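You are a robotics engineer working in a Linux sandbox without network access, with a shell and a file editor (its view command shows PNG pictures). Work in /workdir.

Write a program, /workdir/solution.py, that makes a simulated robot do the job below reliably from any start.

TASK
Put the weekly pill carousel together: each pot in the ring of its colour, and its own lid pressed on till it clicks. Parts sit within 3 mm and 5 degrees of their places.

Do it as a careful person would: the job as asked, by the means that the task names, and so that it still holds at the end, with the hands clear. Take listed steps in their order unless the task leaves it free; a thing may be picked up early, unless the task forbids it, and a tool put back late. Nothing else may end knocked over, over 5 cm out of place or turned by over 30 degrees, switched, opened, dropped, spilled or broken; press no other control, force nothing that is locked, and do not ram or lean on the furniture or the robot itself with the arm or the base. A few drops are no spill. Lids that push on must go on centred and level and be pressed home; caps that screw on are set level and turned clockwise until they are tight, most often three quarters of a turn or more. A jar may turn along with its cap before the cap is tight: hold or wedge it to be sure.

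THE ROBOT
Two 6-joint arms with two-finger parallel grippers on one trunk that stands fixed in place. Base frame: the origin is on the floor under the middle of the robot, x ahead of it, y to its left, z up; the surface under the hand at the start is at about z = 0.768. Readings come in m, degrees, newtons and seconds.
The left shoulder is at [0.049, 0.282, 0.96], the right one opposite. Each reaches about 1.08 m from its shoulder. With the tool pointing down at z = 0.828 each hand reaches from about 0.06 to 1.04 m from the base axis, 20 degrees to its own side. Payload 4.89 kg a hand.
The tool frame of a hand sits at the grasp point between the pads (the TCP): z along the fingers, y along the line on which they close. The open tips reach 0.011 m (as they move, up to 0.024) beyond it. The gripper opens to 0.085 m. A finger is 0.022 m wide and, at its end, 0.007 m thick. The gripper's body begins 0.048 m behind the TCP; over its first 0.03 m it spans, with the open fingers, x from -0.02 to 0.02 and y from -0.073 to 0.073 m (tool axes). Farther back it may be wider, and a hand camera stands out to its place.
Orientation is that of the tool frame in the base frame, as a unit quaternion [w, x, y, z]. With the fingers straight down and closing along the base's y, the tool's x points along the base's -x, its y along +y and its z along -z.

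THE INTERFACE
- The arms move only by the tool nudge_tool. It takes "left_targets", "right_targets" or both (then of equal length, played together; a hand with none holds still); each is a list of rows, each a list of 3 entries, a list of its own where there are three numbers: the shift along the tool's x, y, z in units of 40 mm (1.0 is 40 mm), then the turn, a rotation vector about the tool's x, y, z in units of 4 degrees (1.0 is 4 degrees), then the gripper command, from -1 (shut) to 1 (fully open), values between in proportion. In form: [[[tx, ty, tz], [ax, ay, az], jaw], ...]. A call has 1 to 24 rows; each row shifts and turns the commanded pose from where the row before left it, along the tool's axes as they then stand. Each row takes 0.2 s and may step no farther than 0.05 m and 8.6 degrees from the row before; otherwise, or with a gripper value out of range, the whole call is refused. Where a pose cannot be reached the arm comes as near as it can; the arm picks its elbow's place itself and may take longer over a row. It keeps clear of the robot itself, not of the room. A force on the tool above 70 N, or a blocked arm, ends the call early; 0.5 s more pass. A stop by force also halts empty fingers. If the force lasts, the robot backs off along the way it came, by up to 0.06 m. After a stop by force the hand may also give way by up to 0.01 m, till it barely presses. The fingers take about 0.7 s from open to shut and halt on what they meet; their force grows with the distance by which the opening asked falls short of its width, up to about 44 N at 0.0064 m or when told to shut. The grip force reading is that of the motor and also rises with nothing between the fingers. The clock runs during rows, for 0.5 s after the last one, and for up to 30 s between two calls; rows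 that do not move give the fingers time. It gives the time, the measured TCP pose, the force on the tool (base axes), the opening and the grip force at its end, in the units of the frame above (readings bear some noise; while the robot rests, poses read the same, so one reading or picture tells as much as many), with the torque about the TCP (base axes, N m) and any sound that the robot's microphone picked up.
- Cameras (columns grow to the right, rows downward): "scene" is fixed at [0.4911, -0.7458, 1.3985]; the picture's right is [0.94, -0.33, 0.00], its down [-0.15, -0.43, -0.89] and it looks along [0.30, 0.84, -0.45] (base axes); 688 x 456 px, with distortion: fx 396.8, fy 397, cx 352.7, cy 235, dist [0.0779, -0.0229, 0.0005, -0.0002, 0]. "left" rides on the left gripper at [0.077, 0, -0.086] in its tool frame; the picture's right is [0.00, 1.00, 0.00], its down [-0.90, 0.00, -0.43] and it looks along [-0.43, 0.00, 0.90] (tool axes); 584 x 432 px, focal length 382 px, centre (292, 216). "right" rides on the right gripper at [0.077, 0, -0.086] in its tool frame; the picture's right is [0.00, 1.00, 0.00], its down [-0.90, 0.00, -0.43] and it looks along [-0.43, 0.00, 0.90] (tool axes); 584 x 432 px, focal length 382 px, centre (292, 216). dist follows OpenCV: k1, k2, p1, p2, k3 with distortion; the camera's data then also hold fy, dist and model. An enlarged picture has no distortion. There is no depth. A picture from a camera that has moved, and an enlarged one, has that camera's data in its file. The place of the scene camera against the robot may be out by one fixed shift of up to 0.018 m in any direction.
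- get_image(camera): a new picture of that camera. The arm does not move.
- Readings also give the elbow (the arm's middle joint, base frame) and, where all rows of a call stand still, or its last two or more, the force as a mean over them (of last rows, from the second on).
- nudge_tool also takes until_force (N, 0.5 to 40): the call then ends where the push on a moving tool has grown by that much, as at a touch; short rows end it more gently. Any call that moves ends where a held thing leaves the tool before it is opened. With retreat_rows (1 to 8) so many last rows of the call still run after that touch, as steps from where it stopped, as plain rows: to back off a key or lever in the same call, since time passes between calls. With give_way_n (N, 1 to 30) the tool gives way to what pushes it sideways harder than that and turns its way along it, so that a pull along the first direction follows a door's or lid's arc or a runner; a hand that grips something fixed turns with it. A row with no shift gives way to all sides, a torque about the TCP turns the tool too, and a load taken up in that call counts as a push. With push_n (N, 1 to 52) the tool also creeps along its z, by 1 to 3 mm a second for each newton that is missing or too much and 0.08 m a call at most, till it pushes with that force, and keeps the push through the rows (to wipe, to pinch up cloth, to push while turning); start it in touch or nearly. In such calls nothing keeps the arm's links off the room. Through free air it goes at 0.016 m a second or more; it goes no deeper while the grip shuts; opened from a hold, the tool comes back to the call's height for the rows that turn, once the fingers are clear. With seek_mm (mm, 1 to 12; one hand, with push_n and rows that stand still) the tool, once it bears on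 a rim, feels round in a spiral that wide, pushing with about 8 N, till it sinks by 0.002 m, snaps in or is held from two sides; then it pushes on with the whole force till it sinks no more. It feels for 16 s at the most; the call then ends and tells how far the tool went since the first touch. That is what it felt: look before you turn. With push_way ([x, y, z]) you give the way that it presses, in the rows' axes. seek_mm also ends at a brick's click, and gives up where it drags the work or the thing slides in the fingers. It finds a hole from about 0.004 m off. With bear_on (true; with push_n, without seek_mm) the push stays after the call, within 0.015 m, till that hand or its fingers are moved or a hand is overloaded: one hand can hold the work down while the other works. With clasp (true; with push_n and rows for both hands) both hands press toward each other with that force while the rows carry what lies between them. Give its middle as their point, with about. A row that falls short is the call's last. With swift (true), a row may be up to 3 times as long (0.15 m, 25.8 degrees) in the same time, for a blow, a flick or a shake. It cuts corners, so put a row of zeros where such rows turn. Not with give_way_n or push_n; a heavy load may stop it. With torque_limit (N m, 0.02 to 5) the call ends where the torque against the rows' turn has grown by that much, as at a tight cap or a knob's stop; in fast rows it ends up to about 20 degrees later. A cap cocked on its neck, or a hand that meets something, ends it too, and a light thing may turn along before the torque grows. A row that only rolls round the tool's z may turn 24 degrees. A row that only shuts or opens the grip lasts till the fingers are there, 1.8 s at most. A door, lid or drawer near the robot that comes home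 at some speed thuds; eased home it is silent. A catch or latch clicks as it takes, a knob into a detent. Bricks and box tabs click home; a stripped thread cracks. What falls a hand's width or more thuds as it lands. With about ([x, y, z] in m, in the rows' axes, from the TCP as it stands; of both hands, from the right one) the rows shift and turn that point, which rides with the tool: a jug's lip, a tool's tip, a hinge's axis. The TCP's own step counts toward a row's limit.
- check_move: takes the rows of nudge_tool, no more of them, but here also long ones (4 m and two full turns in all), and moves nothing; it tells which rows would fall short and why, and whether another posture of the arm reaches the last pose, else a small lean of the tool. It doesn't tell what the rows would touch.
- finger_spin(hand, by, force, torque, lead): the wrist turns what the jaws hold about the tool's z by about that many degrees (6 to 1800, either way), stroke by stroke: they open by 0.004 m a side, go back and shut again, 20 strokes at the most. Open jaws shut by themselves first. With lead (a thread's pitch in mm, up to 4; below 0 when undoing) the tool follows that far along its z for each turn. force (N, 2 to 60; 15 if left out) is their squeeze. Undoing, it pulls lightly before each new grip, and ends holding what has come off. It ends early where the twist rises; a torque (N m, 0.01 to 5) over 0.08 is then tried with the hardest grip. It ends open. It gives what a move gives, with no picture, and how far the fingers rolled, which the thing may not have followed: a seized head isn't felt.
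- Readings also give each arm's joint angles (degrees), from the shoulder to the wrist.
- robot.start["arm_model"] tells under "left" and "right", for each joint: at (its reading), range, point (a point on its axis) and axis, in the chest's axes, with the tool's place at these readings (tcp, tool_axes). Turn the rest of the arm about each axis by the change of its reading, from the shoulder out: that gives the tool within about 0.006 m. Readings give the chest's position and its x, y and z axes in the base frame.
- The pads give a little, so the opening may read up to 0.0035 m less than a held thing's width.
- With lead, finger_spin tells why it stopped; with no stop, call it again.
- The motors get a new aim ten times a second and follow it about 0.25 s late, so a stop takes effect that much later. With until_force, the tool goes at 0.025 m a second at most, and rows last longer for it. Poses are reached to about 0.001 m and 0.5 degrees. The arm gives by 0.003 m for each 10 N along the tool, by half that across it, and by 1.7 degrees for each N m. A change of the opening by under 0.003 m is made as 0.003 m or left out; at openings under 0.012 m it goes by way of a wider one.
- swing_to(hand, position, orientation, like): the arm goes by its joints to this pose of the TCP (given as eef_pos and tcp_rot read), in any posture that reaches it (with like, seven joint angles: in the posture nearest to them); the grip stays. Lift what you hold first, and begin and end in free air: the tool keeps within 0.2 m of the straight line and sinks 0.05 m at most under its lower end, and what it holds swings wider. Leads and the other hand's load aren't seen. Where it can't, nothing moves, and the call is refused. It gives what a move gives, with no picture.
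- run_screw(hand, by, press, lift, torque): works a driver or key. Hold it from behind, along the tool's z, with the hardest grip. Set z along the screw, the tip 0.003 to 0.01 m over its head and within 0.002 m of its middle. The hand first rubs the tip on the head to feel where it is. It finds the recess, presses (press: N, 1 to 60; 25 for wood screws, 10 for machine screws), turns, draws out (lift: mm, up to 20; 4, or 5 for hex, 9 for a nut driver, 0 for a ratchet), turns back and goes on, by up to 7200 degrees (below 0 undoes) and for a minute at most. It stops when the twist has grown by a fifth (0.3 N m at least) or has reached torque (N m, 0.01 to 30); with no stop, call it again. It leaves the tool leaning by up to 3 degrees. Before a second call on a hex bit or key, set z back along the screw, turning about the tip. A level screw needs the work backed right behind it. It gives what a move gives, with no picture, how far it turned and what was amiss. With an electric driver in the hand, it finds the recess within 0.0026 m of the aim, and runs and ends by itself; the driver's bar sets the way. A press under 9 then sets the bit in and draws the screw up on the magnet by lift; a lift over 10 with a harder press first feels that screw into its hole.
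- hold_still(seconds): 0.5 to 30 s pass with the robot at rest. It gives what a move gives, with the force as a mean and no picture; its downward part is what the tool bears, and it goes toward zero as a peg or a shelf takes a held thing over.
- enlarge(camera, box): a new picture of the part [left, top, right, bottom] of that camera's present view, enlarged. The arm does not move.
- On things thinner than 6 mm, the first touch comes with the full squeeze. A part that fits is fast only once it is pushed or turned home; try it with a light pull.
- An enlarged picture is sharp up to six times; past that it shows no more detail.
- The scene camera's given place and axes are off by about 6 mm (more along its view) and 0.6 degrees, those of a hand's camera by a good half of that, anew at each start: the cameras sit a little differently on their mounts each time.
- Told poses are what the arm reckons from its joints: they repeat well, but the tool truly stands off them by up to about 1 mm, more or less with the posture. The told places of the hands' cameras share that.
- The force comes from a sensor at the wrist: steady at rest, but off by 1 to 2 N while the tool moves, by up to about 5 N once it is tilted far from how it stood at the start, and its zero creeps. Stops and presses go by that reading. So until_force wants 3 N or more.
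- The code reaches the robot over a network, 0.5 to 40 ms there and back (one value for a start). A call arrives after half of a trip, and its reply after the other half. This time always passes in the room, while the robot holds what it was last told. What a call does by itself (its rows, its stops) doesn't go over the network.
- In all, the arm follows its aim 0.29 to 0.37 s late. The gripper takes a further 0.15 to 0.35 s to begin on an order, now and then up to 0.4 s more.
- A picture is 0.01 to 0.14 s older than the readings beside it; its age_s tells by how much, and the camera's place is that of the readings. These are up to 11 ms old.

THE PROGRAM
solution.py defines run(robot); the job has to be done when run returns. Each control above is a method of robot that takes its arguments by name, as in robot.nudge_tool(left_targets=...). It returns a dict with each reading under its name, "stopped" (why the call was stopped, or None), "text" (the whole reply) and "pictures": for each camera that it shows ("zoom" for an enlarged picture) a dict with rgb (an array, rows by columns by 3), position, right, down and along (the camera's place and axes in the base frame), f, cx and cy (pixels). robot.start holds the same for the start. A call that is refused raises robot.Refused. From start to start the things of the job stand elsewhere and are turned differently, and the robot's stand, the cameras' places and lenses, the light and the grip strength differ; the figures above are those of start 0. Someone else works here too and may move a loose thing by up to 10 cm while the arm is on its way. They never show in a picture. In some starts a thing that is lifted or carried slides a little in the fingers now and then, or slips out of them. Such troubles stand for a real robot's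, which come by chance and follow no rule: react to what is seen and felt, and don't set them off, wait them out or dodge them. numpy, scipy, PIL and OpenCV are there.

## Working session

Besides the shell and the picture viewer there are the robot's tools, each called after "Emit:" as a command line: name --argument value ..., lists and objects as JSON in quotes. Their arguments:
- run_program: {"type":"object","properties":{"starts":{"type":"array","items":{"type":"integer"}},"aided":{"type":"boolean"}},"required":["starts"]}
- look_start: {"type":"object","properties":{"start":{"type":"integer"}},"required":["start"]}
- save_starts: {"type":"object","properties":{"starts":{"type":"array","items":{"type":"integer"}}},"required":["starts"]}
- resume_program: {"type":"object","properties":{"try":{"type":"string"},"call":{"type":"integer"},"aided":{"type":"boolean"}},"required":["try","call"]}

Start 0 reads:
time_s: 0.0
left_eef_pos: [0.5019, 0.2501, 1.1192]
left_tcp_rot: [0.0, 0.0, 1.0, 0.0]
left_force: [0.0, 0.0, 0.0]
left_ft_torque: [0.0, 0.0, 0.0]
left_grip_width: 0.0853
left_finger_force: 0.1
left_joint angles: [4.6, -5.1, 0.0, 98.3, 93.3, 90.0, 4.6]
left_elbow: [0.022, 0.4161, 1.3829]
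right_eef_pos: [0.5476, -0.1173, 1.0956]
right_tcp_rot: [0.0, 0.001, 1.0, 0.002]
right_force: [0.0, 0.0, 0.0]
right_ft_torque: [0.0, 0.0, 0.0]
right_grip_width: 0.0853
right_finger_force: 0.0
right_joint angles: [18.3, 9.2, 0.0, 86.9, 96.2, 89.9, 18.3]
right_elbow: [0.122, -0.3919, 1.3798]
chest position: [-0.0, 0.0002, 0.9598]
chest axes: [[1.0, -0.0001, 0.0], [0.0001, 1.0, 0.0], [0.0, 0.0, 1.0]]
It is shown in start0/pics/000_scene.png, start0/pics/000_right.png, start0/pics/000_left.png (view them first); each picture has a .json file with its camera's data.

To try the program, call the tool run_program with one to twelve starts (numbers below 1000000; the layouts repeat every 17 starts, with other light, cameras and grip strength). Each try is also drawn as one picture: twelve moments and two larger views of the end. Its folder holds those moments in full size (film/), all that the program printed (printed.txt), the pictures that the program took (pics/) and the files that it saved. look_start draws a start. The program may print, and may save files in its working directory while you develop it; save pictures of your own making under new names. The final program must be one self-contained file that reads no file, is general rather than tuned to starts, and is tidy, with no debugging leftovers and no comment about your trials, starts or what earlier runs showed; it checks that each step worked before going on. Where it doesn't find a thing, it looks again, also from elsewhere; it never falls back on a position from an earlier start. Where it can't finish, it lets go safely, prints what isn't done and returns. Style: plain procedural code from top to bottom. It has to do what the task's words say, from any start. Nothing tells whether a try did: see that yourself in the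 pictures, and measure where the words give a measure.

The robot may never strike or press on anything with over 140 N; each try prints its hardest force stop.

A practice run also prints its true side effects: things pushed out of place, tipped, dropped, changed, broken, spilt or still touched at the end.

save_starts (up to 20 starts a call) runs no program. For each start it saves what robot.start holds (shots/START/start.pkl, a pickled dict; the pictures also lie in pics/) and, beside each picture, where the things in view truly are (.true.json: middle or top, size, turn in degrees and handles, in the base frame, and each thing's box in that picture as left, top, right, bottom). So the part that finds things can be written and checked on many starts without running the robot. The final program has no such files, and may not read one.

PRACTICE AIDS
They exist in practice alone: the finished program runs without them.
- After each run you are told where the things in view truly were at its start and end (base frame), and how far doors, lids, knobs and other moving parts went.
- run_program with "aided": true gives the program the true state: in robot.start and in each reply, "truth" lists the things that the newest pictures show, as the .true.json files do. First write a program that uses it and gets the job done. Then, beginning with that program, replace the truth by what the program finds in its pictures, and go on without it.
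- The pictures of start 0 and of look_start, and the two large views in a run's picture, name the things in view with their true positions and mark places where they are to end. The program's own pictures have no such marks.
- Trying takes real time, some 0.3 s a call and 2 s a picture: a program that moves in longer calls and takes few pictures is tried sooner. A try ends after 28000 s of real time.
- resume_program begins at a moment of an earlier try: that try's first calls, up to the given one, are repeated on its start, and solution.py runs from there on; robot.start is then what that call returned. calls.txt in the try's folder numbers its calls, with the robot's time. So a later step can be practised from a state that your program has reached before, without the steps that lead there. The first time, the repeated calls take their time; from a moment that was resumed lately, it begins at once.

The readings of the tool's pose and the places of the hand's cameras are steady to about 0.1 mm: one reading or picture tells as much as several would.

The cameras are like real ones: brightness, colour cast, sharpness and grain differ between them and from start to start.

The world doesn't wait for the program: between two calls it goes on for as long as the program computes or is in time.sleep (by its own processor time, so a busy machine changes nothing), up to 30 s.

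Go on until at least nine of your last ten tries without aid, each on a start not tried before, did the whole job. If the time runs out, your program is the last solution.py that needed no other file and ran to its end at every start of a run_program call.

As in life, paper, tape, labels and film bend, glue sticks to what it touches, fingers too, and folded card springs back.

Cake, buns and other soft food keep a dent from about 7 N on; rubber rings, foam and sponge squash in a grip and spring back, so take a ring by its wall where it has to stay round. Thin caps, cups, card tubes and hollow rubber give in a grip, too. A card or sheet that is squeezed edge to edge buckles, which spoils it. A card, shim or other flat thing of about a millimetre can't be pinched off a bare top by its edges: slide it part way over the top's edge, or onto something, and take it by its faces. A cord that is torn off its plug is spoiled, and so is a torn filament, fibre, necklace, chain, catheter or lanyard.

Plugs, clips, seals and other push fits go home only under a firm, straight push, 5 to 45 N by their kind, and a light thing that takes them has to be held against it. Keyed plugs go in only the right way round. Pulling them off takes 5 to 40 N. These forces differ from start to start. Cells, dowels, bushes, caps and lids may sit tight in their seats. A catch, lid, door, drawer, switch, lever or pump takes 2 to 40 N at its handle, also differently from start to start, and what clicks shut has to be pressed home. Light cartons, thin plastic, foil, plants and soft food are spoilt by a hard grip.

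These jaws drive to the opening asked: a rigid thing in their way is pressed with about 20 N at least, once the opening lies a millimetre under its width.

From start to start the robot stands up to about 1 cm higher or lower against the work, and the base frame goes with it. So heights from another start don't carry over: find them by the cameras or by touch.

```bash
cd /workdir; ls -laR . | head -50; cat start0/pics/*.json
```

```text
.:
total 16
drwxr-xr-x  4 agent agent 4096 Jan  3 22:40 .
drwxr-xr-x 22 root  root  4096 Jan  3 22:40 ..
drwxr-xr-x  2 agent agent 4096 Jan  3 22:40 pics
drwxr-xr-x  3 agent agent 4096 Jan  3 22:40 start0

./pics:
total 8
drwxr-xr-x 2 agent agent 4096 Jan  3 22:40 .
drwxr-xr-x 4 agent agent 4096 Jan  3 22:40 ..

./start0:
total 12
drwxr-xr-x 3 agent agent 4096 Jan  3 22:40 .
drwxr-xr-x 4 agent agent 4096 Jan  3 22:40 ..
drwxr-xr-x 2 agent agent 4096 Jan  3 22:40 pics

./start0/pics:
total 1252
drwxr-xr-x 2 agent agent   4096 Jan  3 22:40 .
drwxr-xr-x 3 agent agent   4096 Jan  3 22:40 ..
-rw-r--r-- 1 agent agent    196 Jan  1  1970 000_left.json
-rw-r--r-- 1 agent agent 376194 Jan  1  1970 000_left.png
-rw-r--r-- 1 agent agent    194 Jan  1  1970 000_right.json
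-rw-r--r-- 1 agent agent 372126 Jan  1  1970 000_right.png
-rw-r--r-- 1 agent agent    277 Jan  1  1970 000_scene.json
-rw-r--r-- 1 agent agent 508320 Jan  1  1970 000_scene.png
{"position": [0.4253, 0.2509, 1.2039], "right": [-0.0003, 1.0, -0.001], "down": [0.9022, 0.0007, 0.4312], "along": [0.4312, -0.0008, -0.9022], "f": 381.8, "cx": 292.0, "cy": 216.0, "age_s": 0.045}{"position": [0.471, -0.1194, 1.1822], "right": [0.0007, 1.0, 0.0015], "down": [0.9024, -0.0013, 0.4309], "along": [0.4309, 0.001, -0.9024], "f": 381.8, "cx": 292.0, "cy": 216.0, "age_s": 0.028}{"position": [0.4911, -0.7458, 1.3985], "right": [0.9435, -0.3315, 0.0], "down": [-0.1507, -0.429, -0.8906], "along": [0.2952, 0.8403, -0.4547], "f": 396.8, "cx": 352.7, "cy": 235.0, "fy": 397.0, "dist": [0.0779, -0.0229, 0.0005, -0.0002, 0], "model": "radial", "age_s": 0.038}
```

View /workdir/start0/pics/000_scene.png

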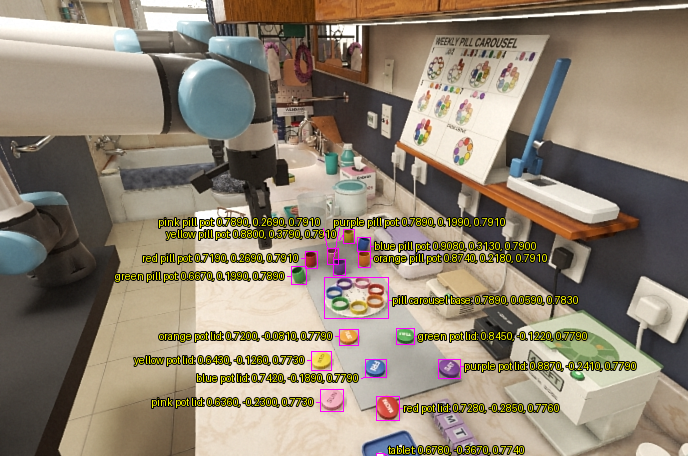

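View /workdir/start0/pics/000_right.png

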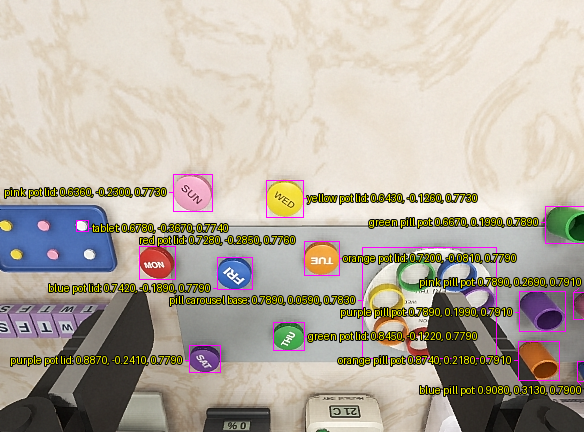

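View /workdir/start0/pics/000_left.png

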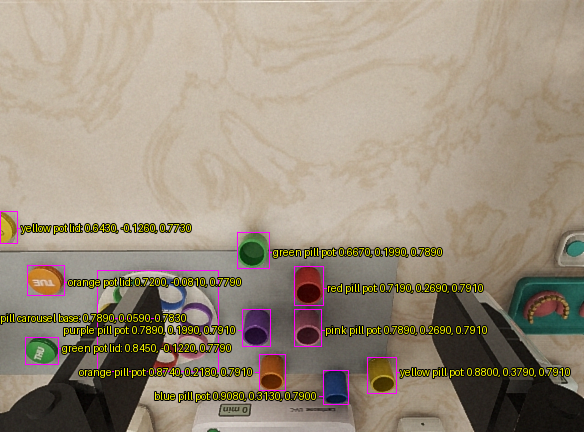

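Emit:
save_starts --starts '[0,1,2,3,4,5,6,7,8,9,10,11,12,13,14,15,16]'

```text
shots/0: start.pkl, pics/000_scene.true.json, pics/000_right.true.json, pics/000_left.true.json
shots/1: start.pkl, pics/000_scene.true.json, pics/000_right.true.json, pics/000_left.true.json
shots/2: start.pkl, pics/000_scene.true.json, pics/000_right.true.json, pics/000_left.true.json
shots/3: start.pkl, pics/000_scene.true.json, pics/000_right.true.json, pics/000_left.true.json
shots/4: start.pkl, pics/000_scene.true.json, pics/000_right.true.json, pics/000_left.true.json
shots/5: start.pkl, pics/000_scene.true.json, pics/000_right.true.json, pics/000_left.true.json
shots/6: start.pkl, pics/000_scene.true.json, pics/000_right.true.json, pics/000_left.true.json
shots/7: start.pkl, pics/000_scene.true.json, pics/000_right.true.json, pics/000_left.true.json
shots/8: start.pkl, pics/000_scene.true.json, pics/000_right.true.json, pics/000_left.true.json
shots/9: start.pkl, pics/000_scene.true.json, pics/000_right.true.json, pics/000_left.true.json
shots/10: start.pkl, pics/000_scene.true.json, pics/000_right.true.json, pics/000_left.true.json
shots/11: start.pkl, pics/000_scene.true.json, pics/000_right.true.json, pics/000_left.true.json
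shots/12: start.pkl, pics/000_scene.true.json, pics/000_right.true.json, pics/000_left.true.json
shots/13: start.pkl, pics/000_scene.true.json, pics/000_right.true.json, pics/000_left.true.json
shots/14: start.pkl, pics/000_scene.true.json, pics/000_right.true.json, pics/000_left.true.json
shots/15: start.pkl, pics/000_scene.true.json, pics/000_right.true.json, pics/000_left.true.json
shots/16: start.pkl, pics/000_scene.true.json, pics/000_right.true.json, pics/000_left.true.json
```

```bash
cd /workdir; ls -R shots | head -40; nproc; free -g; python3 -c "import cv2, scipy, numpy; print(cv2.__version__, scipy.__version__, numpy.__version__)"; python3 --version; pip list 2>/dev/null
```

```text
shots:
0
1
10
11
12
13
14
15
16
2
3
4
5
6
7
8
9

shots/0:
pics
start.pkl

shots/0/pics:
000_left.json
000_left.png
000_left.true.json
000_right.json
000_right.png
000_right.true.json
000_scene.json
000_scene.png
000_scene.true.json

shots/1:
pics
start.pkl

shots/1/pics:
000_left.json
2
               total        used        free      shared  buff/cache   available
Mem:               3           0           3           0           0           3
Swap:              0           0           0
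4.12.0 1.16.1 2.3.5
Python 3.13.15
```

```bash
cd /workdir; cat shots/0/pics/000_scene.true.json; echo; python3 -c "
import pickle
s=pickle.load(open('shots/0/start.pkl','rb'))
for k,v in s.items():
    if k=='pictures':
        for c,p in v.items(): print(c,{a:(b if a!='rgb' else b.shape) for a,b in p.items()})
    else: print(k,':',v)
"
```

```text
{"time_s": 0.0, "things": [{"name": "pill carousel base", "centre": [0.789, 0.059, 0.783], "size": [0.168, 0.168, 0.02], "yaw": -90.0, "tilt": 0, "foot_top_z": [0.773, 0.793], "box": [324, 277, 388, 318]}, {"name": "red pill pot", "centre": [0.719, 0.269, 0.791], "size": [0.036, 0.036, 0.036], "yaw": -90.0, "tilt": 0, "foot_top_z": [0.773, 0.809], "box": [305, 251, 317, 268]}, {"name": "orange pill pot", "centre": [0.874, 0.218, 0.791], "size": [0.036, 0.036, 0.036], "yaw": 174.0, "tilt": 0, "foot_top_z": [0.773, 0.809], "box": [358, 251, 370, 267]}, {"name": "yellow pill pot", "centre": [0.88, 0.379, 0.791], "size": [0.036, 0.036, 0.036], "yaw": 105.0, "tilt": 0, "foot_top_z": [0.773, 0.809], "box": [343, 229, 354, 243]}, {"name": "green pill pot", "centre": [0.667, 0.199, 0.789], "size": [0.036, 0.036, 0.036], "yaw": -3.0, "tilt": 14, "foot_top_z": [0.767, 0.811], "box": [291, 266, 306, 284]}, {"name": "blue pill pot", "centre": [0.908, 0.313, 0.79], "size": [0.036, 0.036, 0.036], "yaw": -38.0, "tilt": 17, "foot_top_z": [0.765, 0.814], "box": [357, 237, 370, 251]}, {"name": "purple pill pot", "centre": [0.789, 0.199, 0.791], "size": [0.036, 0.036, 0.036], "yaw": -90.0, "tilt": 0, "foot_top_z": [0.773, 0.809], "box": [333, 259, 345, 275]}, {"name": "pink pill pot", "centre": [0.789, 0.269, 0.791], "size": [0.036, 0.036, 0.036], "yaw": -90.0, "tilt": 0, "foot_top_z": [0.773, 0.809], "box": [327, 248, 338, 264]}, {"name": "red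 pot lid", "centre": [0.728, -0.285, 0.776], "size": [0.042, 0.042, 0.01], "yaw": 100.0, "tilt": 10, "foot_top_z": [0.767, 0.786], "box": [376, 396, 399, 420]}, {"name": "orange pot lid", "centre": [0.72, -0.081, 0.779], "size": [0.042, 0.042, 0.01], "yaw": -90.0, "tilt": 0, "foot_top_z": [0.773, 0.784], "box": [339, 329, 358, 345]}, {"name": "yellow pot lid", "centre": [0.643, -0.126, 0.773], "size": [0.042, 0.042, 0.01], "yaw": 53.0, "tilt": 0, "foot_top_z": [0.767, 0.778], "box": [311, 351, 331, 370]}, {"name": "green pot lid", "centre": [0.845, -0.122, 0.779], "size": [0.042, 0.042, 0.01], "yaw": 151.0, "tilt": 0, "foot_top_z": [0.773, 0.784], "box": [396, 328, 414, 344]}, {"name": "blue pot lid", "centre": [0.742, -0.189, 0.779], "size": [0.042, 0.042, 0.01], "yaw": -135.0, "tilt": 0, "foot_top_z": [0.773, 0.784], "box": [365, 359, 386, 377]}, {"name": "purple pot lid", "centre": [0.887, -0.241, 0.779], "size": [0.042, 0.042, 0.01], "yaw": 26.0, "tilt": 0, "foot_top_z": [0.773, 0.784], "box": [438, 359, 460, 378]}, {"name": "pink pot lid", "centre": [0.636, -0.23, 0.773], "size": [0.042, 0.042, 0.01], "yaw": 42.0, "tilt": 0, "foot_top_z": [0.767, 0.778], "box": [320, 389, 343, 411]}, {"name": "tablet", "centre": [0.678, -0.367, 0.774], "size": [0.013, 0.013, 0.005], "yaw": 0.0, "tilt": 0, "foot_top_z": [0.771, 0.777], "box": [376, 453, 384, 462]}]}
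stopped : None
text : time_s: 0.0
left_eef_pos: [0.5019, 0.2501, 1.1192]
left_tcp_rot: [0.0, 0.0, 1.0, 0.0]
left_force: [0.0, 0.0, 0.0]
left_ft_torque: [0.0, 0.0, 0.0]
left_grip_width: 0.0853
left_finger_force: 0.1
left_joint angles: [4.6, -5.1, 0.0, 98.3, 93.3, 90.0, 4.6]
left_elbow: [0.022, 0.4161, 1.3829]
right_eef_pos: [0.5476, -0.1173, 1.0956]
right_tcp_rot: [0.0, 0.001, 1.0, 0.002]
right_force: [0.0, 0.0, 0.0]
right_ft_torque: [0.0, 0.0, 0.0]
right_grip_width: 0.0853
right_finger_force: 0.0
right_joint angles: [18.3, 9.2, 0.0, 86.9, 96.2, 89.9, 18.3]
right_elbow: [0.122, -0.3919, 1.3798]
chest position: [-0.0, 0.0002, 0.9598]
chest axes: [[1.0, -0.0001, 0.0], [0.0001, 1.0, 0.0], [0.0, 0.0, 1.0]]
time_s : 0.0
left_eef_pos : [0.5019, 0.2501, 1.1192]
left_tcp_rot : [0.0, 0.0, 1.0, 0.0]
left_force : [0.0, 0.0, 0.0]
left_ft_torque : [0.0, 0.0, 0.0]
left_grip_width : 0.0853
left_finger_force : 0.1
left_joint angles : [4.6, -5.1, 0.0, 98.3, 93.3, 90.0, 4.6]
left_elbow : [0.022, 0.4161, 1.3829]
right_eef_pos : [0.5476, -0.1173, 1.0956]
right_tcp_rot : [0.0, 0.001, 1.0, 0.002]
right_force : [0.0, 0.0, 0.0]
right_ft_torque : [0.0, 0.0, 0.0]
right_grip_width : 0.0853
right_finger_force : 0.0
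right_joint angles : [18.3, 9.2, 0.0, 86.9, 96.2, 89.9, 18.3]
right_elbow : [0.122, -0.3919, 1.3798]
chest position : [-0.0, 0.0002, 0.9598]
chest axes : [[1.0, -0.0001, 0.0], [0.0001, 1.0, 0.0], [0.0, 0.0, 1.0]]
scene {'position': array([ 0.4911, -0.7458,  1.3985]), 'right': array([ 0.9435, -0.3315,  0.    ]), 'down': array([-0.1507, -0.429 , -0.8906]), 'along': array([ 0.2952,  0.8403, -0.4547]), 'f': 396.8, 'cx': 352.7, 'cy': 235.0, 'fy': 397.0, 'dist': array([ 0.0779, -0.0229,  0.0005, -0.0002,  0.    ]), 'model': 'radial', 'age_s': 0.038, 'rgb': (456, 688, 3)}
right {'position': array([ 0.471 , -0.1194,  1.1822]), 'right': array([7.0e-04, 1.0e+00, 1.5e-03]), 'down': array([ 0.9024, -0.0013,  0.4309]), 'along': array([ 0.4309,  0.001 , -0.9024]), 'f': 381.8, 'cx': 292.0, 'cy': 216.0, 'age_s': 0.028, 'rgb': (432, 584, 3)}
left {'position': array([0.4253, 0.2509, 1.2039]), 'right': array([-3.e-04,  1.e+00, -1.e-03]), 'down': array([9.022e-01, 7.000e-04, 4.312e-01]), 'along': array([ 4.312e-01, -8.000e-04, -9.022e-01]), 'f': 381.8, 'cx': 292.0, 'cy': 216.0, 'age_s': 0.045, 'rgb': (432, 584, 3)}
arm_model : {'left': {'at': [4.61, -5.06, 0.0, 98.31, 93.29, 90.0, 4.63], 'range': [[-170.0, 170.0], [-95.0, 112.0], [0.0, 0.0], [2.0, 164.0], [-66.0, 273.0], [-170.0, 170.0], [-175.0, 175.0]], 'point': [[0.06, 0.42, 0.0], [0.0489, 0.2824, 0.0], [0.0489, 0.2824, 0.0], [0.0221, 0.416, 0.4233], [0.4122, 0.3846, 0.4011], [0.4019, 0.258, 0.4011], [0.5017, 0.2499, 0.3012]], 'axis': [[0.0, 0.0, -1.0], [0.0804, 0.9968, 0.0], [0.0, 0.0, 0.0], [0.0804, 0.9968, 0.0], [-0.0804, -0.9968, 0.0], [0.9968, -0.0804, 0.0006], [-0.0006, 0.0001, 1.0]], 'slides': [False, False, False, False, False, False, False], 'tcp': [0.5018, 0.2499, 0.1591], 'tool_axes': [[-1.0, -0.0003, -0.0006], [-0.0003, 1.0,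 -0.0001], [0.0006, -0.0001, -1.0]]}, 'right': {'at': [18.25, 9.19, 0.0, 86.92, 96.17, 89.86, 18.3], 'range': [[-170.0, 170.0], [-95.0, 112.0], [0.0, 0.0], [2.0, 164.0], [-66.0, 273.0], [-170.0, 170.0], [-175.0, 175.0]], 'point': [[0.06, -0.42, 0.0], [0.0168, -0.2889, 0.0], [0.0168, -0.2889, 0.0], [0.1223, -0.3921, 0.4195], [0.4925, -0.27, 0.3778], [0.4527, -0.1494, 0.3778], [0.5476, -0.1178, 0.2779]], 'axis': [[0.0, 0.0, 1.0], [-0.3132, 0.9497, 0.0], [0.0, 0.0, 0.0], [-0.3132, 0.9497, 0.0], [0.3132, -0.9497, 0.0], [-0.9497, -0.3132, -0.0009], [0.0001, 0.0026, -1.0]], 'slides': [False, False, False, False, False, False, False], 'tcp': [0.5477, -0.1174, 0.1358], 'tool_axes': [[-1.0, 0.0008, -0.0001], [0.0008, 1.0, 0.0026], [0.0001, 0.0026, -1.0]]}}
```

```bash
cd /workdir; mkdir -p tmp; python3 -c "
import cv2,numpy as np
for n,r in enumerate([range(0,6),range(6,12),range(12,17)]):
    ims=[cv2.imread(f'shots/{i}/pics/000_scene.png') for i in r]
    while len(ims)<6: ims.append(ims[0]*0)
    print([i.shape for i in ims])
    ims=[cv2.resize(i,(688,456)) for i in ims]
    cv2.imwrite(f'tmp/sc{n}.png',np.vstack([np.hstack(ims[k:k+2]) for k in (0,2,4)]))
"
```

```text
[(456, 688, 3), (456, 688, 3), (456, 688, 3), (456, 688, 3), (456, 688, 3), (456, 688, 3)]
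[(456, 688, 3), (456, 688, 3), (456, 688, 3), (456, 688, 3), (456, 688, 3), (456, 688, 3)]
[(456, 688, 3), (456, 688, 3), (456, 688, 3), (456, 688, 3), (456, 688, 3), (456, 688, 3)]
```

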